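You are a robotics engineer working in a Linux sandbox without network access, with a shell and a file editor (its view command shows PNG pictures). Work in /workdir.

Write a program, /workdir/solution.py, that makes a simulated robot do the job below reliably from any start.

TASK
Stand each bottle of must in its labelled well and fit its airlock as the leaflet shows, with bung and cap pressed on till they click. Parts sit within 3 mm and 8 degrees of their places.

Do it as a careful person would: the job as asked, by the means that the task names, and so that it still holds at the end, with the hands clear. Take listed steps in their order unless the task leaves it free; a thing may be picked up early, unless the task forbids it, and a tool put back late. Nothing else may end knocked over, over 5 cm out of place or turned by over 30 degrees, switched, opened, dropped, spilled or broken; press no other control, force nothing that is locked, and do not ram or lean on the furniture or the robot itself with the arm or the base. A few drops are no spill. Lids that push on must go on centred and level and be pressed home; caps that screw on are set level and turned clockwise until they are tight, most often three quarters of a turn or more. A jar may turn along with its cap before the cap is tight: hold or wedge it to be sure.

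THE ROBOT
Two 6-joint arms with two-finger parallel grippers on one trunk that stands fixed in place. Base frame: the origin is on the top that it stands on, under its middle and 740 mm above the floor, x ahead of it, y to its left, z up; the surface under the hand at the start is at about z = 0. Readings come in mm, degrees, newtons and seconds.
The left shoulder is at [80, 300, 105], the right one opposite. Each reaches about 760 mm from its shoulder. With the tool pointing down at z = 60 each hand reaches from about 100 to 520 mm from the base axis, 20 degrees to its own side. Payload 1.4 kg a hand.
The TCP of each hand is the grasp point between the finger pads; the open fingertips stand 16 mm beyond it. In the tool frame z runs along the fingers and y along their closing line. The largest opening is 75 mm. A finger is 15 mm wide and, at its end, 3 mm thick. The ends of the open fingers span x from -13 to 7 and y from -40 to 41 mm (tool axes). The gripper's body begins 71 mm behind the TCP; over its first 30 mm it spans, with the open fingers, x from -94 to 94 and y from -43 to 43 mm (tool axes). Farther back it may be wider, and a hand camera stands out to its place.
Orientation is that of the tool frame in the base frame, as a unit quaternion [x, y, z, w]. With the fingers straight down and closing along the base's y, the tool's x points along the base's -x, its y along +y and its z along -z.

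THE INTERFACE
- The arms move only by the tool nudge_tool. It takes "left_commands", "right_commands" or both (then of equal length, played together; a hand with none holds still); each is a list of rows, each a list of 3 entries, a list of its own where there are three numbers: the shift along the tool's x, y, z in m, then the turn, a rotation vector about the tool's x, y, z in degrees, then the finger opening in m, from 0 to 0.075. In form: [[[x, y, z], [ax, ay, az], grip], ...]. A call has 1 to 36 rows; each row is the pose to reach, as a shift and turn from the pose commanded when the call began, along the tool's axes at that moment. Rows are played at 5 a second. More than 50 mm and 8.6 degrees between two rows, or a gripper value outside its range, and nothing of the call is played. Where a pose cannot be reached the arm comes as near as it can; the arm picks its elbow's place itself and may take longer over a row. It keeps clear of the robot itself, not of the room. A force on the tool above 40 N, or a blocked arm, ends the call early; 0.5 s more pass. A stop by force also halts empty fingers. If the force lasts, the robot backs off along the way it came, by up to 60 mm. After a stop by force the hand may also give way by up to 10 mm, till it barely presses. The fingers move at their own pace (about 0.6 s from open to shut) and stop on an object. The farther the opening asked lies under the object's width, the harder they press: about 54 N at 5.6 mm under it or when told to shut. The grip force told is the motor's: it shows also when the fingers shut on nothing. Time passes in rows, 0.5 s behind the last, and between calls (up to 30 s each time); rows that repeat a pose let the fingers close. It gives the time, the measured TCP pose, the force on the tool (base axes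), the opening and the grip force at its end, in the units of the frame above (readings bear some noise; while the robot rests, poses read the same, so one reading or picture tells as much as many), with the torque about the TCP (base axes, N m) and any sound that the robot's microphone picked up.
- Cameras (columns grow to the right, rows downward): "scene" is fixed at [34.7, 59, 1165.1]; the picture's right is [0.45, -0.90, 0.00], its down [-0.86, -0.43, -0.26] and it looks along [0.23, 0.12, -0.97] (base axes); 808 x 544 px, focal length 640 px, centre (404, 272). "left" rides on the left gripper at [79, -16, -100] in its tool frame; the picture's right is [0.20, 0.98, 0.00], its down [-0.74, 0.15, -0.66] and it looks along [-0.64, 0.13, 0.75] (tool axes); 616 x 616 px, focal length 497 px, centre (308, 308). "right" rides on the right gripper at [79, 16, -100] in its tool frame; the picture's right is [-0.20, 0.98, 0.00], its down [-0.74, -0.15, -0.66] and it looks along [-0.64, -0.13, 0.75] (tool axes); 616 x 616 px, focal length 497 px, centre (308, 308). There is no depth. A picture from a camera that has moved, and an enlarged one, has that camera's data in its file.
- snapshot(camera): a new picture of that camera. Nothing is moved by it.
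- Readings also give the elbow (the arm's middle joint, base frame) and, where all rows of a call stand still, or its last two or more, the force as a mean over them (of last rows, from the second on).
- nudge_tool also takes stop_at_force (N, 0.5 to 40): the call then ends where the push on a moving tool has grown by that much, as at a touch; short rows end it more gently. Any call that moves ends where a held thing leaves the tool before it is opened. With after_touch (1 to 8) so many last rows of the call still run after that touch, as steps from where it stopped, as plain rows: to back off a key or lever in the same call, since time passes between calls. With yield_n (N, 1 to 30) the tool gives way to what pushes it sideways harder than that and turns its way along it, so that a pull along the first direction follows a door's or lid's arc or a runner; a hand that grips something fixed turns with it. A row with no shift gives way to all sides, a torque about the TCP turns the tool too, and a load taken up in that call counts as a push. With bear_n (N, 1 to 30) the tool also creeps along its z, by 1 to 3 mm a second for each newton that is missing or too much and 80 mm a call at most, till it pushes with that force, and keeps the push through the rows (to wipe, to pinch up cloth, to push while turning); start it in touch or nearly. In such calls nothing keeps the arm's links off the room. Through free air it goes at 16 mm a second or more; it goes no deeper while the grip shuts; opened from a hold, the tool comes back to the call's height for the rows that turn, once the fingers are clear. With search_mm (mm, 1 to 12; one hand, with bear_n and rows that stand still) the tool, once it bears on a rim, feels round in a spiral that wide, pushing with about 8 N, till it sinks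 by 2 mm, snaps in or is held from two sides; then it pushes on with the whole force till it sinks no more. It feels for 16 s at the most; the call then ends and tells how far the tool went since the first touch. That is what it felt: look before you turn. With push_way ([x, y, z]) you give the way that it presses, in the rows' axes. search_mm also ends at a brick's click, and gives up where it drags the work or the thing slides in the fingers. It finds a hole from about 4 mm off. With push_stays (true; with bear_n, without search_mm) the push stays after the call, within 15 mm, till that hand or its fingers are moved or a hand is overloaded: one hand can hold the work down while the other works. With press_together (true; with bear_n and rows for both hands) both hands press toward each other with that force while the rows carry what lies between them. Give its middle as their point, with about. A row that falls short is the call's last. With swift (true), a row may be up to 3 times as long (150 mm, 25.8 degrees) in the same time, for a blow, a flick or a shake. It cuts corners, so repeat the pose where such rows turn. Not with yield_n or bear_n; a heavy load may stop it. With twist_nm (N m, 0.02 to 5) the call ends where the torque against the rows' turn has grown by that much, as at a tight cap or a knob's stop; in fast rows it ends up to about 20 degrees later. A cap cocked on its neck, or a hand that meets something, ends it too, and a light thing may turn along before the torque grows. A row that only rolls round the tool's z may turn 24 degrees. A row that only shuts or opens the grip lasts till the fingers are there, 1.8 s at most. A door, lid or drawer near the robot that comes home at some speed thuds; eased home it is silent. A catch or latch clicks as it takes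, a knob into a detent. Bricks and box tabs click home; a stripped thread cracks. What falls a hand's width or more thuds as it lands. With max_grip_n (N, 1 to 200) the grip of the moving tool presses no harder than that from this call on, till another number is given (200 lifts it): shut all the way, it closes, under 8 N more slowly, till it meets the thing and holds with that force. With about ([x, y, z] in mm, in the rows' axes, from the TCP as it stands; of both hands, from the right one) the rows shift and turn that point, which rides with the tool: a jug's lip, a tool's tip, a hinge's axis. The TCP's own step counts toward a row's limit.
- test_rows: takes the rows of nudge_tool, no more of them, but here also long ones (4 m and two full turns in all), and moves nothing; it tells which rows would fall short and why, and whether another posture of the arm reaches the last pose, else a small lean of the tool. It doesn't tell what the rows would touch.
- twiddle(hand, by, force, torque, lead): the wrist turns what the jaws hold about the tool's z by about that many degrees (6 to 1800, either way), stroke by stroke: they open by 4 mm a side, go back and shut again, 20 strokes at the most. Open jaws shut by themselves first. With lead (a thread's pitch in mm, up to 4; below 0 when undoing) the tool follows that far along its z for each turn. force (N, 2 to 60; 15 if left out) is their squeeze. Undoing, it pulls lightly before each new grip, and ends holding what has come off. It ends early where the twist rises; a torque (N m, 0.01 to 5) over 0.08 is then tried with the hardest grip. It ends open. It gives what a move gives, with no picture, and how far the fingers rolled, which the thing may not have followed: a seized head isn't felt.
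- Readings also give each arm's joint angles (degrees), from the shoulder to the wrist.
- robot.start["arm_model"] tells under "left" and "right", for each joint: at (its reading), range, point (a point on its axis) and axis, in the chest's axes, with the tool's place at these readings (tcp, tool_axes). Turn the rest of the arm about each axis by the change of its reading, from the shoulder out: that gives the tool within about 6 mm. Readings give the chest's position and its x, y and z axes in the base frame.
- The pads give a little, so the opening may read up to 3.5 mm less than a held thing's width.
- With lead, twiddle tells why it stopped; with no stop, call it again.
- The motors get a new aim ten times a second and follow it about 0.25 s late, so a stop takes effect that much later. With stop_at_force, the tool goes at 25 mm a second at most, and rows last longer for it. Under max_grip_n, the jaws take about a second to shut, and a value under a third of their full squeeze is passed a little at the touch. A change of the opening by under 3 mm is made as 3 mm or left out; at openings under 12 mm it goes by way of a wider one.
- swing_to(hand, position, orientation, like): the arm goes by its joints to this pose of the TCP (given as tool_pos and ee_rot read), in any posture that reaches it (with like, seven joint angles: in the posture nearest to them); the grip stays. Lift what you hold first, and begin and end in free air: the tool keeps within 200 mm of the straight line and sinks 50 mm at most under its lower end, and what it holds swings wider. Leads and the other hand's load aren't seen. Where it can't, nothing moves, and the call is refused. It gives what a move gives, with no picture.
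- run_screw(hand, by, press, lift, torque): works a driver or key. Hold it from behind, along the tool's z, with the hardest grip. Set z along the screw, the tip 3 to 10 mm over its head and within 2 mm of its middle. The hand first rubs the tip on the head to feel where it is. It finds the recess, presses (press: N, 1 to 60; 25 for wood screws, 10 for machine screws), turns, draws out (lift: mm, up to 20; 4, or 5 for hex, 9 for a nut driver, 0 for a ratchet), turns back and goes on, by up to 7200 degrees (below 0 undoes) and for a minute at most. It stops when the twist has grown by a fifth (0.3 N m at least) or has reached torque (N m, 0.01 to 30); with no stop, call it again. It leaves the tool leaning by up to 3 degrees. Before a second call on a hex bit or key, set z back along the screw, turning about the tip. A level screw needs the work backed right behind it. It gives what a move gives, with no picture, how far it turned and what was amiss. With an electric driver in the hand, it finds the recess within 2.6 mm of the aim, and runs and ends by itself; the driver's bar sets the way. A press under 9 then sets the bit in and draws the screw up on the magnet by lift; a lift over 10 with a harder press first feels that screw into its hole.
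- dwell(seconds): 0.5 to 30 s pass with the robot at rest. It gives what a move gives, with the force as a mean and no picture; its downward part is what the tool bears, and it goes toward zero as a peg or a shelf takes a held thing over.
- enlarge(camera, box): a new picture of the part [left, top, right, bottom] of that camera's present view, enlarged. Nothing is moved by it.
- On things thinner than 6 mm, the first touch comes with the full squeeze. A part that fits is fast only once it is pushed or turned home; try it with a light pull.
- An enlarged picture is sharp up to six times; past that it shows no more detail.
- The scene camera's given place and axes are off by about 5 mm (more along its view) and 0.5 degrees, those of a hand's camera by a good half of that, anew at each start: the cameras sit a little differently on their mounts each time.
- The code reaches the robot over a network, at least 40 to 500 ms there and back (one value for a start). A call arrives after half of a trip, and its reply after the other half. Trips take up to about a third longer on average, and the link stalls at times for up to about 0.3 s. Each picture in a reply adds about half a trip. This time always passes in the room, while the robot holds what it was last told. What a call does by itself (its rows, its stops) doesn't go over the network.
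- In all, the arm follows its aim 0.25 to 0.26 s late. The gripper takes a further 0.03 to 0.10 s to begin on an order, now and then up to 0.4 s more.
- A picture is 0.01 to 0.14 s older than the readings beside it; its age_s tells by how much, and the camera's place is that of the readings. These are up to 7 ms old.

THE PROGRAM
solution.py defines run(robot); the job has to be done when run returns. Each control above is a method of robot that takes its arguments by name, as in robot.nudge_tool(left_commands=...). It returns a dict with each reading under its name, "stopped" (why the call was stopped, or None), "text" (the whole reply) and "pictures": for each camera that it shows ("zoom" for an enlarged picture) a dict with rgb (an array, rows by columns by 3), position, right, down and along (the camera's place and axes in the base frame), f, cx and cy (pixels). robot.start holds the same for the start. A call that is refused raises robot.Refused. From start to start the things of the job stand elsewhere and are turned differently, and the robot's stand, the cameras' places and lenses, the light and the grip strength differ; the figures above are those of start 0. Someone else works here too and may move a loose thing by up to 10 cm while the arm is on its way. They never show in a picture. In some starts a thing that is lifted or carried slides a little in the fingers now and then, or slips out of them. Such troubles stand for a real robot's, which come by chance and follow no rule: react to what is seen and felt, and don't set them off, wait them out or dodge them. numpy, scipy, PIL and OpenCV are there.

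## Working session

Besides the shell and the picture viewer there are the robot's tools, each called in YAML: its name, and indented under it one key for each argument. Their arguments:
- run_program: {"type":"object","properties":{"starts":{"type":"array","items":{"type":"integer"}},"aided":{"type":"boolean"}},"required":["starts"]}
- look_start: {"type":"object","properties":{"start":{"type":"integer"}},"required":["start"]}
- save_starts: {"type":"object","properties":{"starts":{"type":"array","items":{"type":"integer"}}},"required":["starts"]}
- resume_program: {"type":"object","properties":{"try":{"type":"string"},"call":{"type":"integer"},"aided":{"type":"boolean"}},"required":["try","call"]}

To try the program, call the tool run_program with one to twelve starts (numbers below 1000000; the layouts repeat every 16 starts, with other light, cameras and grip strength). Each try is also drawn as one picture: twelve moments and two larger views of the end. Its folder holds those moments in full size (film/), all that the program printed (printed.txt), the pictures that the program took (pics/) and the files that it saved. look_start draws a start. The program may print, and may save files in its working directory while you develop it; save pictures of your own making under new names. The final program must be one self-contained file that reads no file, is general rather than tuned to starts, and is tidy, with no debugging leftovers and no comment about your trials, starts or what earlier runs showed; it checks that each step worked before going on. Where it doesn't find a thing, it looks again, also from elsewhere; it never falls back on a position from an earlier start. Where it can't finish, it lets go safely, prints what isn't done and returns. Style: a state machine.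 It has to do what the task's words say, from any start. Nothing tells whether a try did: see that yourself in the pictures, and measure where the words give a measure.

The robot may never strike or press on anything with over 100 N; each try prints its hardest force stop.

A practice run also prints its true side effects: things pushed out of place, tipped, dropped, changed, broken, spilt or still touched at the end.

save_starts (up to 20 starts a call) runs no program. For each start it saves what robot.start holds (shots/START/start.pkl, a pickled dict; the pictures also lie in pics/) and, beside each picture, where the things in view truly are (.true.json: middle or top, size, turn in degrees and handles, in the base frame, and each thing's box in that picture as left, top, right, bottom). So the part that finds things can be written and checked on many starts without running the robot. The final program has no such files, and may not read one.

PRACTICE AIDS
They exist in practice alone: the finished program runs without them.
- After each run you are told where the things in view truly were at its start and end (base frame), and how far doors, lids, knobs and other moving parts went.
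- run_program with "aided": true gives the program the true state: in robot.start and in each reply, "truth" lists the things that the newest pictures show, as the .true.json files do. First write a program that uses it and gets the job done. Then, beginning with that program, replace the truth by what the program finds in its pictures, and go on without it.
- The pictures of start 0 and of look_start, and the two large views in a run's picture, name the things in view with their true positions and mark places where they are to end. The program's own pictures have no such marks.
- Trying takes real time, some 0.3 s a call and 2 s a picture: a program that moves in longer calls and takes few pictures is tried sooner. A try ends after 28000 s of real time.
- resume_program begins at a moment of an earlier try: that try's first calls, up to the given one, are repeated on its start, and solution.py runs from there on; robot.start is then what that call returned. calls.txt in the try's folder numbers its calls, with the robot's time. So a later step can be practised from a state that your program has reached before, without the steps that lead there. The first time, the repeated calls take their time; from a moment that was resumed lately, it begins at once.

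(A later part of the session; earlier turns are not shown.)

```bash
cd /workdir; cat src/70_plan.py src/80_hand.py
```

```text
# ---------------------------------------------------------------------------------------------
# Finding room for the arms
# ---------------------------------------------------------------------------------------------

REST = np.array([0.0, -30.0, 85.0, -10.0, 84.0, 6.0])
MAST = beads([0, 0, 20, 55], [-60, 0, 700, 40], 14)
ARMS_APART = 34.0
TRANSIT_GAPS = ((28.0, 0.2), (18.0, 0.08), (10.0, 0.02))
TALLEST, FRONT = 155.0, 550.0


def base_balls(hand):
    return beads([*arm_root(hand)[:2], 25, 42], [*arm_root(hand), 48], 3)


def keep_out(hand):
    """The space round an arm's base into which the robot does not let a hand."""
    x, y, _ = arm_root(hand)
    return np.vstack([beads([x, y, 25, 68], [x, y, 115, 68], 3), beads([x, y - 75, 10, 60], [x, y + 75, 10, 60], 2)])


def arm_balls(hand, q, every=1):
    """The balls of an arm and its open hand; every thins the hand's out."""
    return np.column_stack(body_balls(hand, q, hand_balls(hand, WIDE_OPEN)[::every]))


def balls_of(shape, pose):
    """A row of balls that covers a turned shape."""
    if shape is BOTTLE:
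        balls = np.vstack([beads([0, 0, 22, 36], [0, 0, 80, 34], 3), [[0, 0, 128, 20]]])
    else:
        end = min(shape.top / 2, 0.8 * shape.radius)
        balls = beads([0, 0, end, 1.1 * shape.radius], [0, 0, shape.top - end, 1.1 * shape.radius], 3)
    return np.hstack([pose.apply(balls[:, :3]), balls[:, 3:]])


class Room:
    """The obstacles for one arm: things, the table, the walls, the mast and the other arm."""

    def __init__(self, arm, things, other_balls, sides, wary):
        """wary: things may stand where the map has none, so the hand stays high and short of the leaflet."""
        self.arm, self.hand, self.sides, self.wary = arm, arm.hand, sides, wary
        self.balls = np.vstack([other_balls, MAST, keep_out(OTHER[arm.hand])])
        self.moving = np.arange(len(self.balls)) < len(other_balls)
        self.blocks = [thing for thing in things if isinstance(thing.shape, Block)]
        posts = [[0.0, 0.0, 50.0, 40.0]]
        for thing in things:
            if thing.shape is RACK:
                posts += [[*thing.pose.apply([x, 0, 0])[:2], 13, 30] for x in (-70, 0, 70)]
            elif thing in self.blocks:
                continue
            elif thing.lying:
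                posts += [[x, y, r, z + r] for x, y, z, r in balls_of(thing.shape, thing.pose)]
            elif thing.shape is BOTTLE:
                posts += [[*thing.middle[:2], r, thing.pose.pos[2] + top] for r, top in ((30, 102), (17, 142))]
            else:
                posts.append([*thing.middle[:2], thing.shape.radius, thing.pose.pos[2] + thing.shape.top])
        self.posts = np.array(posts, float)

    def distances(self, centres, margin=4.0):
        """From each point to the nearest obstacle other than the table; margin widens the other arm."""
        x, y, z = (centres[..., k, None].astype(np.float32) for k in range(3))
        px, py, radius, top = self.posts.T.astype(np.float32)
        out, up = np.hypot(x - px, y - py) - radius, z - top
        nearest = np.where(np.minimum(out, up) > 0, np.hypot(out, up), np.maximum(out, up)).min(-1)
        bx, by, bz, radius = (self.balls + np.outer(self.moving, [0, 0, 0, margin])).T.astype(np.float32)
        nearest = np.minimum(nearest, (np.sqrt((x - bx) ** 2 + (y - by) ** 2 + (z - bz) ** 2) - radius).min(-1))
        for thing in self.blocks:
            local = thing.pose.local(centres)
            over = abs(local) - thing.shape.size * [0.5, 0.5, 1.0]
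            distance = norm(np.maximum(over, 0)) + np.minimum(over.max(-1), 0)
            if thing.shape is EASEL:
                foot, top = easel_face([0], (0, 1))
                distance = np.maximum(distance, (local - foot) @ np.cross([1, 0, 0], unit(top - foot)))
            nearest = np.minimum(nearest, distance)
        return np.minimum(nearest, np.minimum(self.sides[1] - centres[..., 1], centres[..., 1] - self.sides[0]))

    def gap(self, q, tool_balls, low=False):
        """The least gap round an arm for joint angles (..., 6); low lets fingers and load near the table."""
        centres, radii = body_balls(self.hand, q, tool_balls)
        count, upper = len(tool_balls), slice(len(tool_balls), len(tool_balls) + 5)
        floor = centres[..., 2] - radii + 4
        if low:
            floor[..., :FINGER_BALLS] += 22 * (tool_balls[:FINGER_BALLS, 2] > -25)
        if self.wary:
            floor[..., :count] = np.minimum(floor - TALLEST, FRONT - centres[..., 0] - radii)[..., :count]
        gaps = np.minimum(self.distances(centres, ARMS_APART) - radii, floor).min(-1)
        base = keep_out(self.hand)
        own = np.concatenate([np.broadcast_to(base[:, :3], centres.shape[:-2] + (len(base), 3)), centres[..., upper, :]], -2)
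        apart = norm(centres[..., :count, None, :] - own[..., None, :, :]) - radii[:count, None]
        return np.minimum(gaps, (apart - np.concatenate([base[:, 3], radii[upper]])).min((-1, -2)))

    def open_to(self, eyes, points):
        """Whether the points (..., 3) are in plain sight of the eyes (..., 3)."""
        return np.all([self.distances(points + share * (eyes - points)) > 0 for share in np.linspace(0.06, 0.9, 9)], 0)


def between(start, goal, step=3.0):
    return np.linspace(start, goal, int(abs(goal - start).max() / step) + 2)


def route(room, start, goal, tool_balls, upright, widest, widening):
    """Joint corners from start to goal through free air (a lazily checked road map), or None.
    upright: a direction in tool axes that has to keep pointing up, or None.
    The gap that it keeps grows from those at its ends by widening for each mm, up to widest."""
    hand, random = room.hand, np.random.default_rng(int(widest))
    ends = [forward(hand, q) for q in (start, goal)]
    end_gaps = [room.gap(q, tool_balls) for q in (start, goal)]
    least_offset = min(room.arm.wrist_room(np.array([start, goal])).min() - 3, 40.0)

    def free(q):
        pos, rot = links(hand, q)[3]
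        wanted = np.min([np.minimum(gap - 3 + widening * norm(pos - end.pos), widest)
                         for end, gap in zip(ends, end_gaps)], 0)
        fine = (room.gap(q, tool_balls) > wanted) & (room.arm.wrist_room(q) > least_offset)
        return fine if upright is None else fine & ((rot @ upright)[:, 2] > np.cos(np.radians(14)))

    count = 500
    bearing, far = random.uniform(-110, 110, count), random.uniform(170, 520, count)
    spots = arm_root(hand) + (level(bearing) * far).T + UP * random.uniform(60, 330, (count, 1))
    if upright is None:
        turns = tool_rot(bearing + random.normal(0, 15, count), random.uniform(25, 90, count))
    else:
        turns = tool_rot(bearing + random.normal(0, 20, count), np.degrees(np.arctan2(-upright[0], -upright[2])))
    nodes = [inverse(hand, spots, turns)]
    for end in ends:
        inward = unit((arm_root(hand) - end.pos) * [1, 1, 0])
        moves = lattice((-40, 0, 40, 90), [0], (30, 60, 100, 150, 200))
        nodes.insert(0, inverse(hand, end.pos + moves[:, :1] * inward + moves * UP, np.tile(end.rot, (len(moves), 1, 1))))
    nodes = np.vstack(nodes)
    nodes = nodes[room.arm.usable(nodes)]
    nodes = np.vstack([start, goal, nodes[free(nodes)][:160]])
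    lengths = norm((nodes[:, None] - nodes) * [1.5, 1.2, 1, 0.6, 0.5, 0.3]) + 8
    checked = set()
    for _ in range(600):
        total, previous = dijkstra(lengths, indices=1, return_predecessors=True)
        if np.isinf(total[0]):
            return None
        path = [0]
        while path[-1] != 1:
            path.append(previous[path[-1]])
        for a, b in zip(path, path[1:]):
            if (a, b) not in checked and not free(between(nodes[a], nodes[b])).all():
                lengths[a, b] = lengths[b, a] = 0.0
                break
            checked.add((a, b))
        else:
            return nodes[path]
    return None


def timed(corners, speed):
    """Rows along the corners that ease in and out at each; speed is in degrees a row."""
    rows = []
    for start, goal in zip(corners, corners[1:]):
        count = int(1.3 * (abs(goal - start) * [1.2, 1.2, 1.2, 0.8, 0.7, 0.7]).max() / speed) + 2
        share = np.arange(1, count + 1) / count
        rows += list(start + (share - 0.6 * np.sin(2 * np.pi * share) / (2 * np.pi))[:, None] * (goal - start))
    return np.array(rows)


def viewpoints(room, camera, points, rises, facing=None, weights=None):
    """Joint angles from which a hand's camera sees most of the points, best first, each with its rating.
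    rises: the range of the camera's elevation; facing: the normal of the face on which the points lie;
    weights: what each point counts, where they lie too far apart for one view."""
    random, count = np.random.default_rng(1), 12000
    bearing = random.uniform(-180, 180, count) if facing is None else heading(facing) + random.uniform(-75, 75, count)
    rot = tool_rot(bearing + 180, 90 - random.uniform(*rises, count)) @ about(2, random.uniform(-180, 180, count))
    away, far = -rot[:, :, 2], random.uniform(260, 450, count)
    rot = rot @ about(1, random.uniform(12, 28, count))
    shares = np.full(len(points), 1 / len(points)) if weights is None else weights / weights.sum()
    eyes = far[:, None] * away + (points.mean(0) if weights is None else random.choice(points, count, p=shares))
    tcp = eyes - rot @ camera.mount.pos
    q = inverse(room.hand, tcp, rot)
    fine = np.flatnonzero(room.arm.usable(q, 6.0) & (tcp[:, 2] > room.wary * (TALLEST + 45)))[:500]
    fine = fine[room.gap(q[fine], hand_balls(room.hand, WIDE_OPEN)) > 35]
    q, eyes, rot = q[fine], eyes[fine], rot[fine]
    lens = camera.lens(Pose(np.zeros(3)))
    pixels = lens.project((points - eyes[:, None]) @ rot + camera.mount.pos)
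    seen = lens.inside(pixels, 30) & (pixels[..., 1] < lens.project(FINGERTIP)[1] - 20) & (norm(points - eyes[:, None]) < 560)
    seen[seen] = room.open_to(np.broadcast_to(eyes[:, None], seen.shape + (3,))[seen],
                              np.broadcast_to(points, seen.shape + (3,))[seen])
    squareness = 1.0 if facing is None else np.clip(away[fine] @ facing / 0.55, 0, 1)
    ratings = seen @ shares * squareness * (1 - far[fine] / 3000 - (abs(q[:, 5]) + abs(q[:, 4] - 90)) / 1500)
    return [(ratings[k], q[k]) for k in np.argsort(-ratings)]


# ---------------------------------------------------------------------------------------------
# A hand that steers by its camera
# ---------------------------------------------------------------------------------------------

FULL_GRIP, HARDEST_PUSH = 60.0, 42.0


def surroundings(shape, pose, margin):
    """Points that frame a shape with some room round it."""
    cloud = pose.apply(np.vstack(shape.hulls()))
    return np.vstack([cloud + margin * way for way in np.vstack([np.eye(3), -np.eye(3)])])


def carried_to(tool, held, goal):
    """The tool pose nearest in turn to tool that puts a held thing (in tool axes) on goal's axis and foot."""
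    rot = aligning((tool @ held).axis, goal.axis) @ tool.rot
    return Pose(goal.pos - rot @ held.pos, rot)


def squared(pose):
    """The same turned solid, with its y as near the tool's y as can be."""
    x = unit(np.cross([0, 1, 0], pose.axis))
    return Pose(pose.pos, np.column_stack([x, np.cross(pose.axis, x), pose.axis]))


def plain(result, shape):
    """Whether enough of a fitted outline lies on edges."""
    return result.support >= (0.4 if shape.top == BOTTLE.top else 0.55)


def sure(result, shape, what):
    if not plain(result, shape):
        raise Setback(f"{what} is not to be seen where it should be")
    return result.pose


def sought(view, shape, pose, spread, lean):
    return locate(view, shape, pose, spread, 3.0) if spread > 10 else track(view, shape, pose, spread, lean)


class Site:
    """The thing below a seat, with its pose as the hand that works there finds it."""

    def __init__(self, hand, below, seat, standing, around):
        """below, seat, the things standing on below and those around it are as on the map."""
        self.hand, self.name, self.shape = hand, below.name, hand.piece.below
        self.pose, self.seat = below.pose, below.pose.local(seat.pos)
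        self.cover = [below.pose.local(cloud) for cloud in hulls_of(standing)]
        self.around = [cloud - below.pose.pos for cloud in hulls_of(around)]
        self.eye = None

    def over(self, gap):
        return Pose(self.pose.apply(self.seat + gap * UP), self.pose.rot)

    def frame(self, pose, margin):
        if self.shape is HOLDER:
            return surroundings(HOLDER, pose, margin)
        return pose.apply(np.vstack([arc(22 + margin, self.shape.top + z) for z in (margin, -40)]))

    def mask_nearer(self, view):
        way = unit((view.eye.pos - self.pose.pos) * [1, 1, 0])
        view.hide([self.pose.pos + cloud for cloud in self.around if cloud.mean(0) @ way > 40], 2.0)

    def find_below(self, view, pose, spread, covered):
        """covered: the piece may hide too much of the thing below, which then is taken to have stayed."""
        view.hide([pose.apply(cloud) for cloud in self.cover], 3.0)
        result = sought(view, self.shape, pose, spread, 1.0)
        return pose if covered and not plain(result, self.shape) else sure(result, self.shape, f"the {self.name} below")

    def sight(self, name, shape, pose, spread, covered=False):
        """Finds a piece near pose and the thing below in one picture; returns the piece's pose."""
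        view = self.hand.camera.look(np.vstack([surroundings(shape, pose, 8), self.frame(self.pose, spread + 3)]))
        self.mask_nearer(view)
        pose = sure(track(view, shape, pose, 3.5, 2.0), shape, f"the {name}")
        view.hide([pose.apply(cloud) for cloud in shape.hulls()], 0.7)
        self.pose = self.find_below(view, self.pose, spread, covered)
        self.eye = self.pose.local(view.eye.pos) - self.seat
        return pose

    def miss(self, pose, height):
        """How far a point on a piece's axis is from its place, and the line of sight to it."""
        return self.over(height).local(pose.along(height)), unit(self.eye - height * UP)

    def beside(self, pose):
        """How far off the middle a bottle rests; its known height makes up for the camera's poor sense of distance."""
        miss, ray = self.miss(pose, 40.0)
        return (miss - np.clip(miss[2], -3, 3) / ray[2] * ray) * [1, 1, 0]


class WatchedSite(Site):
    """A site that the load hides from its own hand, so that the other hand looks on."""

    def __init__(self, hand, below, seat, standing, watcher):
        super().__init__(hand, below, seat, standing, [])
        self.watcher, self.seen = watcher, below.pose

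    def sight(self, name, shape, pose, spread, covered=False):
        link = self.seen @ self.pose.inverse()
        seen = link @ pose
        view = self.watcher.camera.look(np.vstack([surroundings(shape, seen, spread), self.frame(self.seen, spread)]))
        balls = arm_balls(self.hand.side, self.hand.arm.joints)
        view.hide_balls(np.column_stack([link.apply(balls[:, :3]), balls[:, 3]]), 0)
        seen = sure(sought(view, shape, seen, spread, 1.0), shape, f"the {name}")
        view.hide([seen.apply(cloud) for cloud in shape.hulls()], 1.5)
        for margin in (spread, 2.0)[spread < 10:]:
            with view.masking():
                self.seen = self.find_below(view, self.seen, margin, covered)
        self.pose = self.seen.turned(aligning(seen.axis, pose.axis), seen.pos).shifted(pose.pos - seen.pos)
        self.eye = self.seen.local(view.eye.pos) - self.seat
        return pose


class Hand:
    """load: the thing in its fingers, in tool axes."""

    def __init__(self, link, side):
        self.side = side
        self.arm = Arm(link, side)
        self.camera = HandCamera(self.arm)
        self.parking = REST
        self.load = None

    @property
    def piece(self):
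        return PIECES[self.load.name]

    def balls(self):
        balls = hand_balls(self.side, max(self.arm.opening, self.arm.grip))
        return balls if self.load is None else np.vstack([balls, balls_of(self.load.shape, self.load.pose)])

    def body(self, every=3):
        """Balls that cover the arm and its load; every thins the hand's out."""
        balls = [arm_balls(self.side, self.arm.joints, every)]
        if self.load is not None:
            balls.append(balls_of(self.load.shape, self.arm.pose @ self.load.pose))
        return np.vstack(balls)

    def travel(self, room, goal):
        """Goes through free air to joint angles."""
        if np.isnan(goal).any():
            raise Setback(f"the {self.side} arm cannot reach there")
        if abs(goal - self.arm.joints).max() < 1.5:
            return
        full = self.load is not None and self.load.shape is BOTTLE
        for widest, widening in TRANSIT_GAPS:
            corners = route(room, self.arm.joints, goal, self.balls(), self.load.pose.axis if full else None, widest, widening)
            if corners is not None:
                return self.arm.follow(timed(corners, (4.0 if full else 6.0) * min(widest / 24, 1.0)))
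        raise NoWay(f"no free way for the {self.side} arm")

    def reachable(self, tool, centre):
        """The tool's pose, pitched a little about centre if a joint would otherwise pass its limit."""
        options = [tool.turned(turn(angle * tool.rot[:, 1]), centre) for angle in (0, 1.5, -1.5, 3, -3, 5, -5, 7, -7)]
        return next((option for option in options if self.arm.slack(self.arm.solve(option)) > 0.5), tool)

    def steer(self, tool, point, step, free=True):
        """Goes to a pose, with most care for one point (in tool axes)."""
        goal = tool.apply(point)
        tool = self.reachable(tool, goal)
        if norm(self.arm.pose.apply(point) - goal) > 4.0 or self.arm.pose.apart(tool)[1] > 2.0:
            self.arm.glide(tool, step, free)
        self.arm.trim(point, goal, free)
        if free and norm(self.arm.pose.apply(point) - goal) > 10.0:
            raise Setback(f"the {self.side} hand does not get where it is sent")

    def withdraw(self, distance):
        """Draws the fingers back along their length."""
        goal = backed(self.arm.pose, distance)
        self.arm.glide(self.reachable(goal, goal.pos))

    def rise(self, shift, free=True):
        """Returns how far the hand has stayed behind."""
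        goal = self.arm.pose.shifted(shift)
        self.arm.glide(self.reachable(goal, goal.pos), free=free)
        return norm(goal.pos - self.arm.pose.pos)

    # -- Taking a thing

    def find(self, thing):
        """The pose of a thing of the map, as this hand finds it."""
        view = self.camera.look()
        result = max((locate(view, thing.shape, guess, 14 + thing.blur, 8 if thing.lying else 3)
                      for guess in look_alikes(thing.pose)), key=support)
        pose = sure(result, thing.shape, f"the {thing.name}")
        if thing.shape is BOTTLE and not could_hold(view, pose, thing.name):
            raise Setback(f"that bottle does not hold the {thing.name} must")
        return pose

    def straddle(self, name, shape, pose, tilt):
        """Brings the open fingers round a piece, of which shape shows; returns its pose."""
        piece, start = PIECES[name], self.arm.pose
        grip = piece.grip(tilt)
        for distance, tolerance in ((30, 5.0), (0, 1.8)):
            for _ in range(4):
                goal = backed(carried_to(start, grip, pose), distance)
                pad = grip.along(piece.height)
                self.steer(goal, pad, 12.0)
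                view = self.camera.look(surroundings(shape, pose, 10))
                pose = sure(track(view, shape, pose), shape, f"the {name}")
                miss = self.arm.pose.local(pose.along(piece.height)) - pad - distance * UP
                if norm(miss) < tolerance:
                    break
        return pose

    def shut(self, name, pose):
        """Shuts the fingers on the piece at pose."""
        piece = PIECES[name]
        self.arm.set_grip(0.0, max_grip_n=piece.squeeze)
        self.arm.hold(4)
        held = self.arm.pose.inverse() @ pose
        self.arm.lever = held.along(piece.height) * [1, 0, 1]
        self.load = Thing(name, squared(held.shifted(self.arm.lever - held.along(piece.height))))
        if not self.holds():
            raise Setback(f"the fingers have not got the {name}")

    def holds(self):
        return self.load is not None and 0.55 * self.piece.width < self.arm.opening < self.piece.width + 5

    def lift(self, height):
        pose = self.arm.pose @ self.load.pose
        goal = self.arm.pose.shifted(height * (pose.axis if pose.axis[2] > 0.98 else UP))
        if self.load.shape is BOTTLE:
            self.bear(self.piece.weight)
        self.arm.glide(self.reachable(goal, goal.pos))
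        self.see_load()

    def outline(self):
        """The shape of the load; the rubber bung gives in the grip."""
        if not self.holds():
            raise Setback(f"the {self.load.name} has left the fingers")
        share = min((self.arm.opening + 1) / self.piece.width, 1.0)
        return Squeezed(BUNG, share) if self.load.shape is BUNG else self.load.shape

    def see_load(self):
        """Measures how the load lies in the fingers."""
        shape, pose = self.outline(), self.arm.pose @ self.load.pose
        view = self.camera.look(surroundings(shape, pose, 8))
        pose = sure(track(view, shape, pose, 3.5, 2.0), shape, f"the {self.load.name} in the hand")
        self.load.pose = squared(self.arm.pose.inverse() @ pose)

    # -- Putting it in its place

    def measure(self, site, spread=4.0, inserted=False):
        """Where the load's foot is, from its seat."""
        shape = self.outline()
        shape = self.piece.shown if inserted and shape is self.load.shape else shape
        pose = site.sight(self.load.name, shape, self.arm.pose @ self.load.pose, spread, inserted)
        self.load.pose = squared(self.arm.pose.inverse() @ pose)
        return site.over(0).local(pose.pos)

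    def depth(self, site):
        """How far the load has to rise to be well clear of its site."""
        return self.piece.clear + 15 - site.over(0).local((self.arm.pose @ self.load.pose).pos)[2]

    def lower(self, goal):
        """Takes the load to where it may touch something."""
        self.arm.glide(self.reachable(carried_to(self.arm.pose, self.load.pose, goal), goal.pos), 6.0, free=False)

    def hover(self, site, gap, tolerance, tries=5, inserted=False):
        """Centres the load over its seat; returns how far it is still off."""
        for _ in range(tries):
            self.steer(carried_to(self.arm.pose, self.load.pose, site.over(gap)), self.load.pose.pos, 8.0, not inserted)
            miss = self.measure(site, inserted=inserted) - gap * UP
            if norm(miss[:2]) < tolerance and abs(miss[2]) < tolerance + 1.5:
                break
        return norm(miss[:2])

    def push(self, site, force):
        self.arm.bear(self.seated, force * site.pose.axis)

    def aim_at_seat(self, site):
        seat = site.over(0)
        self.seated = self.arm.solve(self.reachable(carried_to(self.arm.pose, self.load.pose, seat), seat.pos))

    def enter(self, site):
        """Dips the load a little way past the rim below; tells whether it went in."""
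        piece = self.piece
        if self.hover(site, piece.entry + 3, 1.2 if piece.play else 0.8) > 2.5:
            raise Setback(f"the {self.load.name} will not stay over its seat")
        dipped = carried_to(self.arm.pose, self.load.pose, site.over(max(piece.entry - 9, 2)))
        self.steer(dipped, self.load.pose.pos, 6.0, False)
        return self.measure(site, inserted=True)[2] < piece.entry - 3

    def insert(self, site):
        """Lowers the load into its seat, as far as it goes without force."""
        piece = self.piece
        self.hover(site, piece.clear + 8, 4.0)
        if not any(self.enter(site) for _ in range(4)):
            raise Setback(f"the {self.load.name} stays on the rim")
        gap = 4.0 * piece.play
        self.aim_at_seat(site)
        self.lower(site.over(gap))
        if not piece.play:
            self.push(site, 8.0 if piece.clicks else 5.0)
        if self.measure(site, 6.0, inserted=True)[2] > gap + (5.0 if piece.play or piece.clicks else 2.5):
            raise Setback(f"the {self.load.name} has not gone in")

    def centre(self, site):
        """Centres a load that sits with play. A bottle is set down; a bell drops the last bit."""
        if self.load.shape is not BOTTLE:
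            self.hover(site, 2.5, 0.7, 4, inserted=True)
            return
        aside = np.zeros(3)
        for _ in range(4):
            goal = site.over(0).shifted(site.pose.rot @ aside)
            self.steer(carried_to(self.arm.pose, self.load.pose, goal.shifted(4 * goal.axis)), self.load.pose.pos, 6.0, False)
            self.lower(goal.shifted(-4 * goal.axis))
            self.measure(site, inserted=True)
            beside = site.beside(self.arm.pose @ self.load.pose)
            if norm(beside) < 1.0:
                break
            aside -= 0.85 * beside
        self.bear(0.0)

    def bear(self, weight):
        """Takes so much weight over from the table or the seat."""
        self.arm.carry(weight)
        self.arm.bear(self.arm.joints)

    def press(self, site, clicks):
        """Pushes ever harder until there is a click beyond the count of clicks, then eases off."""
        self.arm.set_grip(0.0, max_grip_n=FULL_GRIP)
        for force in np.arange(15.0, HARDEST_PUSH + 1, 3.0):
            if self.arm.link.clicks == clicks:
                self.arm.stroke(self.seated, site.pose.axis, force)
        self.push(site, 1.0)

    def set_down(self, goal):
        """Lowers the load on to the table at goal; returns the pose in which it has come to rest."""
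        self.see_load()
        self.steer(carried_to(self.arm.pose, self.load.pose, goal.shifted(12 * UP)), self.load.pose.pos, 8.0)
        for depth in range(-2, 20, 4):
            self.lower(goal.shifted(-depth * UP))
            if (self.arm.pose @ self.load.pose).pos[2] - goal.pos[2] > 4.0 - depth:
                break
        self.bear(0.0)
        return self.arm.pose @ self.load.pose

    def let_go(self):
        opening = self.piece.opening if self.load else max(self.arm.grip, self.arm.opening)
        self.load = None
        self.arm.carry(0.0)
        self.arm.set_grip(opening, max_grip_n=200)
        self.arm.hold(2)

    def inspect(self, name, site):
        """The pose of a piece that should sit on a site, and whether it sits there well."""
        piece = PIECES[name]
        pose = site.sight(name, piece.shown, site.over(0), 5.0)
        miss, ray = site.miss(pose, piece.shown.above)
        slack = 2.5 * (piece.shape is BOTTLE)
        return pose, (norm(np.cross(miss, ray)) < 2.0 + slack and abs(miss @ ray) < 7.0 + slack
                      and angle_between(pose.axis, site.pose.axis) < 6.0)
```

```bash
cd /workdir; cat src/90_job.py
```

```text
# ---------------------------------------------------------------------------------------------
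# The job, as a state machine: each state does one step, checks it and returns the next state
# ---------------------------------------------------------------------------------------------

class Job:
    PATIENCE = 10

    def __init__(self, robot):
        self.link = Link(robot)
        self.hands = {side: Hand(self.link, side) for side in SIDE}
        self.scene = SceneCamera(self.link)
        self.planner = Planner(World(), self.hands)
        self.overhead = camera_pose(robot.start["pictures"]["scene"]).pos
        self.hand = self.hands["left"]
        self.move = self.site = None
        self.views, self.flaws = [], []
        self.setbacks = self.searches = self.attempts = self.clicks = 0

    def run(self):
        state = self.prepare
        while state is not None:
            try:
                state = state()
            except Setback as setback:
                print(f"Setback in {state.__name__}: {setback}")
                self.setbacks += 1
                state = self.remedy(state)

    def remedy(self, state):
        """The state that follows a setback in a state."""
        if state in (self.finish, self.give_up):
            return self.report
        if self.setbacks > 2 * self.PATIENCE:
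            return self.give_up
        if state == self.press:
            return self.release
        if state == self.release:
            return self.release if self.hand.load else self.verify
        if state == self.verify and self.hand.load is None:
            return self.look_again
        return self.lift_clear if self.hand.holds() and self.move.thing not in self.world.others else self.back_off

    @property
    def world(self):
        return self.planner.world

    @property
    def step(self):
        return min(self.world.built.values())

    @property
    def wary(self):
        return not self.world.wells

    @property
    def clicked(self):
        """Whether the piece that is being moved has clicked home."""
        return PIECES[self.move.thing.name].clicks and self.link.clicks > self.clicks

    def travel(self, hand, joints, wary=False):
        hand.travel(self.planner.room(hand.side, wary=wary), joints)

    def park(self, hand):
        self.travel(hand, hand.parking, self.wary)

    def use(self, side):
        """Makes way for a hand."""
        self.park(self.hands[OTHER[side]])
        self.hand = self.hands[side]

    def open_parking(self, side, aside=180.0, above=430.0):
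        """The parking place that leaves most of what is of interest in the scene camera's sight."""
        joints, hidden = parking_places(self.hands[side].arm, self.overhead, aside, above)
        return joints[(hidden @ self.world.interest + 0.002 * abs(joints - REST).sum(1)).argmin()]

    def look(self, camera):
        """A camera's whole view, with the robot masked."""
        view = camera.survey()
        view.hide_balls(MAST[:2], 10)
        for side, hand in self.hands.items():
            view.hide_balls(np.vstack([base_balls(side)] + [hand.body(1)] * (camera is not hand.camera)), 12)
        return view

    def look_down(self):
        """The scene camera's view, with the arms moved aside."""
        for side in (self.hand.side, OTHER[self.hand.side]):
            self.travel(self.hands[side], self.open_parking(side, 90.0, 290.0), self.wary)
        return self.look(self.scene)

    def look_from(self, sides, points, rises, rank=0, wary=True, **aim):
        """A view of points by one of these hands, the best or one further down the ranks; None if there is none."""
        options = [(rating, side, q) for side in sides for rating, q in
                   viewpoints(self.planner.free_room(side, wary=wary), self.hands[side].camera, points, rises, **aim)[:12]]
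        options = sorted((option for option in options if option[0] > 0.0), key=lambda option: -option[0])
        for _, side, q in options[3 * rank:][:3]:
            self.use(side)
            self.hand.arm.grip = WIDE_OPEN
            try:
                self.travel(self.hand, q, wary)
            except NoWay:
                continue
            return self.look(self.hand.camera)
        return None

    def look_over(self, sides, weights):
        """A hand's view of as much of the table as it can take in, going by the weights of its cells."""
        wanted = weights > 0.02 * weights.max()
        return self.look_from(sides, CELLS[wanted], (42, 90), weights=weights[wanted])

    # -- Getting to know the table

    def prepare(self):
        """Raises the hands off the table and checks their cameras."""
        for side, hand in self.hands.items():
            start, pitch = hand.arm.pose, links(side, hand.arm.joints)[2][1][:, 1]
            raised = start.turned(turn(-45 * pitch), start.pos).shifted(170 * UP)
            hand.arm.play([start.shifted(20 * UP)] + [raised] * 4)
            hand.camera.calibrate()
            hand.parking = self.open_parking(side)
            self.park(hand)
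            if hand.camera.support < 0.9:
                hand.camera.calibrate()
        return self.survey

    def survey(self):
        """Maps the table roughly from above, with the arms moved aside in turn."""
        for _ in range(2):
            self.views.append(self.look_down())
            self.world.leaflet = find_leaflet(self.views)
            self.world.review(self.views[-1])
            if not self.world.missing():
                break
        return self.explore

    def explore(self):
        """Has each hand look over its part of the table until it has seen enough things to be calibrated by."""
        for side in SIDE:
            weights = within_reach(side) * (0.3 + self.world.interest + near([thing.middle for thing in self.world.things()], 50))
            found = 0
            for count in range(9):
                view = self.look_over([side], weights)
                if view is None:
                    break
                self.world.spot(view)
                self.views.append(view)
                weights[cells_shown(view)] *= 0.2
                found += sum(thing.quality > 0.4 for thing in view.found)
                if count >= 4 and found >= 12:
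                    break
        return self.calibrate

    def calibrate(self):
        """Finds the errors of the arms' readings and of the scene camera, then draws the map anew."""
        cameras = [self.scene] + [hand.camera for hand in self.hands.values()]
        adjust(cameras, self.views)
        self.planner.world = World(find_leaflet(self.views))
        for view in self.views:
            self.world.spot(view)
        adjust(cameras, self.views)
        for view in self.views:
            self.world.merge(view)
        for view in self.views[::-1]:
            if self.world.holder is not None and not self.world.wells:
                self.world.read_wells(view)
        self.views.clear()
        for side, hand in self.hands.items():
            hand.parking = self.open_parking(side)
        self.park(self.hand)
        return self.choose

    def search(self):
        """Looks for what is missing, by the hands and from above, first where it is likeliest to be."""
        world, checked = self.world, []
        world.interest **= 0.4
        for count in range(14):
            for thing in world.doubtful():
                if all(norm(thing.middle - place) > 40 for place in checked):
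                    checked.append(thing.middle)
                    world.interest[near(thing.middle, thing.shape.radius + 35)] += 10.0
            view = self.look_down() if count % 5 == 2 else self.look_over(SIDE, world.interest)
            if view is not None:
                world.review(view)
            if not self.lacking():
                break
        self.park(self.hand)
        return self.choose

    def read_wells(self):
        """Reads the holder's labels, which are on one of its long sides."""
        nearer = np.sign(self.world.holder.pose.local(np.zeros(3))[1])
        for rank, side in itertools.product(range(4), (nearer, -nearer)):
            holder = self.world.holder.pose
            dots = holder.apply(np.vstack([label(well, side)[0][::4] for well in WELLS]))
            facing = side * holder.rot[:, 1]
            view = self.look_from(SIDE, dots + 12 * facing, (28, 72), rank, wary=rank < 1, facing=facing)
            if view is not None:
                self.world.review(view)
                self.world.read_wells(view)
            if self.world.wells:
                self.park(self.hand)
                return self.choose
        raise Setback("the labels cannot be read")

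    def needed(self):
        return {self.world.name(flavour, self.step) for flavour in FLAVOURS}

    def lacking(self):
        """Whether the holder or a piece that this step needs is not on the map."""
        return any(name in {"holder", *self.needed()} for name in self.world.missing())

    def choose(self):
        if self.step == len(STEPS) or self.setbacks > self.PATIENCE:
            return self.finish
        self.world.review(self.look(self.scene))
        if self.lacking() and self.searches < 2:
            self.searches += 1
            return self.search
        if self.world.holder is not None and not self.world.wells:
            return self.read_wells
        waiting = [flavour for flavour in FLAVOURS if self.world.built[flavour] == self.step]
        self.move = self.planner.choose(waiting, self.step) if self.world.wells else None
        if self.move is None:
            self.world.interest[near([thing.middle for thing in self.world.loose(*self.needed())], 130)] += 3.0
            self.setbacks += 3
            return self.search
        self.attempts = 0
        return self.fetch

    # -- Moving one piece

    def fetch(self):
        """Takes the chosen thing and lifts it."""
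        thing, stance = self.move.thing, self.move.pick
        self.use(stance.hand)
        hand, self.site = self.hand, None
        self.planner.tried.append(stance)
        hand.arm.grip = PIECES[thing.name].opening
        tool = backed(stance.tool, stance.behind)
        self.travel(hand, hand.arm.solve(hand.reachable(tool, tool.pos)))
        try:
            pose = hand.find(thing)
        except Setback:
            self.world.lose(thing)
            self.world.review(self.look(hand.camera))
            raise
        if pose.axis @ thing.pose.axis < 0:
            thing.pose, thing.blur = look_alikes(thing.pose)[-1], 2.0
            self.planner.tried.pop()
            raise Setback(f"the {thing.name} lies the other way round")
        hand.shut(thing.name, hand.straddle(thing.name, thing.shape, pose, stance.tilt))
        self.world.others.remove(thing)
        hand.lift(stance.above)
        self.planner.tried.pop()
        self.clicks = self.link.clicks
        return self.carry if self.move.flavour else self.lay_down

    def carry(self):
        """Carries the load to just above its seat and finds what it is to sit on."""
        hand, flavour, step = self.hand, self.move.flavour, self.step
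        seat, below = self.world.seat(flavour, step), self.world.support(flavour, step)
        stance = self.planner.seatings(flavour, step).get((hand.side, self.move.put.tilt), self.move.put)
        above = seat.shifted((hand.piece.clear + LEEWAY) * UP)
        self.use(hand.side)
        self.travel(hand, hand.arm.solve(hand.reachable(carried_to(stance.tool, hand.load.pose, above), above.pos)))
        standing = self.world.standing_on(flavour, step)
        if below is self.world.holder and self.post_watcher(self.planner.lookouts(stance, flavour)):
            self.site = WatchedSite(hand, below, seat, standing, self.hands[OTHER[hand.side]])
        else:
            self.site = Site(hand, below, seat, standing, self.world.stacks(flavour) if step else [])
        hand.measure(self.site, 22.0)
        return self.insert

    def post_watcher(self, lookouts):
        """Sends the other hand to one of these lookouts, a different one at each attempt; tells whether it got there."""
        for _, joints in lookouts[3 * self.attempts % max(len(lookouts), 1):][:12:2]:
            try:
                self.travel(self.hands[OTHER[self.hand.side]], joints)
                return True
            except NoWay:
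                continue
        return False

    def insert(self):
        self.hand.insert(self.site)
        return self.seating(self.hand.piece)

    def seating(self, piece):
        return self.press if piece.clicks else self.centre if piece.play else self.release

    def centre(self):
        self.hand.centre(self.site)
        return self.release

    def press(self):
        self.hand.press(self.site, self.clicks)
        return self.release

    def release(self):
        if not self.hand.piece.play and not self.hand.piece.clicks:
            self.hand.push(self.site, 1.0)
        self.hand.let_go()
        self.hand.withdraw(RETREAT)
        return self.verify

    def verify(self):
        """Checks that the piece sits well and has clicked if it should; if not, takes hold of it again."""
        hand, name, flavour = self.hand, self.move.thing.name, self.move.flavour
        piece = PIECES[name]
        self.attempts += 1
        pose, well_seated = hand.inspect(name, self.site)
        if self.clicked if piece.clicks else well_seated:
            return self.note
        if self.attempts >= 4:
            self.flaws.append(f"the {STEPS[self.step]} of the {flavour} must is not quite home")
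            return self.note
        hand.shut(name, hand.straddle(name, piece.shown, pose, self.move.put.tilt))
        hand.arm.carry(piece.weight)
        if hand.measure(self.site, inserted=True)[2] > 5:
            return self.lift_clear
        hand.aim_at_seat(self.site)
        return self.seating(piece) if piece.clicks or piece.play else self.insert

    def look_again(self):
        """Checks from farther back a piece that went into its seat but could not be made out there."""
        if self.attempts < 3 and not self.clicked:
            self.hand.withdraw(20.0)
            return self.verify
        if not self.clicked:
            self.flaws.append(f"the {STEPS[self.step]} of the {self.move.flavour} must could not be checked")
        return self.note

    def note(self):
        """Enters the piece as fitted."""
        self.world.built[self.move.flavour] += 1
        self.setbacks = self.searches = 0
        self.use(self.hand.side)
        return self.choose

    def lay_down(self):
        """Puts the load on a free spot of the table, from where it can be taken in a better way."""
        hand, goal = self.hand, self.move.goal
        name = hand.load.name
        tool = carried_to(self.move.put.tool, hand.load.pose, goal.shifted(45 * UP))
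        self.travel(hand, hand.arm.solve(hand.reachable(tool, tool.pos)))
        pose = hand.set_down(goal)
        hand.let_go()
        self.world.others.append(Thing(name, goal.shifted((pose.pos - goal.pos) * [1, 1, 0]), 1.0, 2.0))
        hand.withdraw(STAND_OFF)
        self.setbacks += 1
        return self.choose

    # -- Setbacks and the end

    def lift_clear(self):
        """Raises the load off its seat, unless it turns out to be fast there; then tries again or lays it down."""
        hand, site = self.hand, self.site
        hand.bear(hand.piece.weight)
        if site is not None and hand.depth(site) > 5:
            hand.rise(8 * UP * (not self.clicked), free=False)
            if self.clicked or (hand.rise(hand.depth(site) * UP, free=False) > 14 and not hand.piece.play):
                hand.aim_at_seat(site)
                return self.seating(hand.piece)
        elif site is None and hand.arm.pose.pos[2] < 200:
            with suppress(Setback):
                hand.rise(30 * UP)
        self.site = None
        self.use(hand.side)
        self.world.review(self.look(self.scene))
        self.attempts += 1
        if self.move.flavour and self.attempts < 4 and self.setbacks <= self.PATIENCE:
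            return self.carry
        self.planner.tried.append(self.move.put)
        self.move = self.planner.laying(self.move.thing, {(hand.side, self.move.pick.tilt): self.move.pick}) or self.move
        return self.carry if self.move.flavour else self.lay_down

    def back_off(self):
        """Frees the hand and takes it out of the way."""
        hand = self.hand
        hand.let_go()
        if self.planner.room(hand.side).gap(hand.arm.joints, hand.balls()) < 10:
            hand.withdraw(RETREAT)
        try:
            self.park(hand)
        except NoWay:
            hand.withdraw(RETREAT)
            raise
        return self.choose

    def give_up(self):
        """Lowers what is still in the hand until something bears it, and lets go."""
        hand = self.hand
        while hand.holds() and hand.rise(-12 * UP, free=False) < 7:
            continue
        hand.bear(0.0)
        hand.let_go()
        hand.withdraw(RETREAT)
        return self.finish

    def finish(self):
        for hand in (self.hand, self.hands[OTHER[self.hand.side]]):
            self.park(hand)
        return self.report

    def report(self):
        undone = [f"the {flavour} must lacks: {', '.join(('place in its well',) + STEPS[1:] if not built else STEPS[built:])}"
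                  for flavour, built in self.world.built.items() if built < len(STEPS)]
        print("Not done: " + "; ".join(undone + self.flaws) if undone or self.flaws else "All three airlocks are fitted.")


def run(robot):
    Job(robot).run()
```

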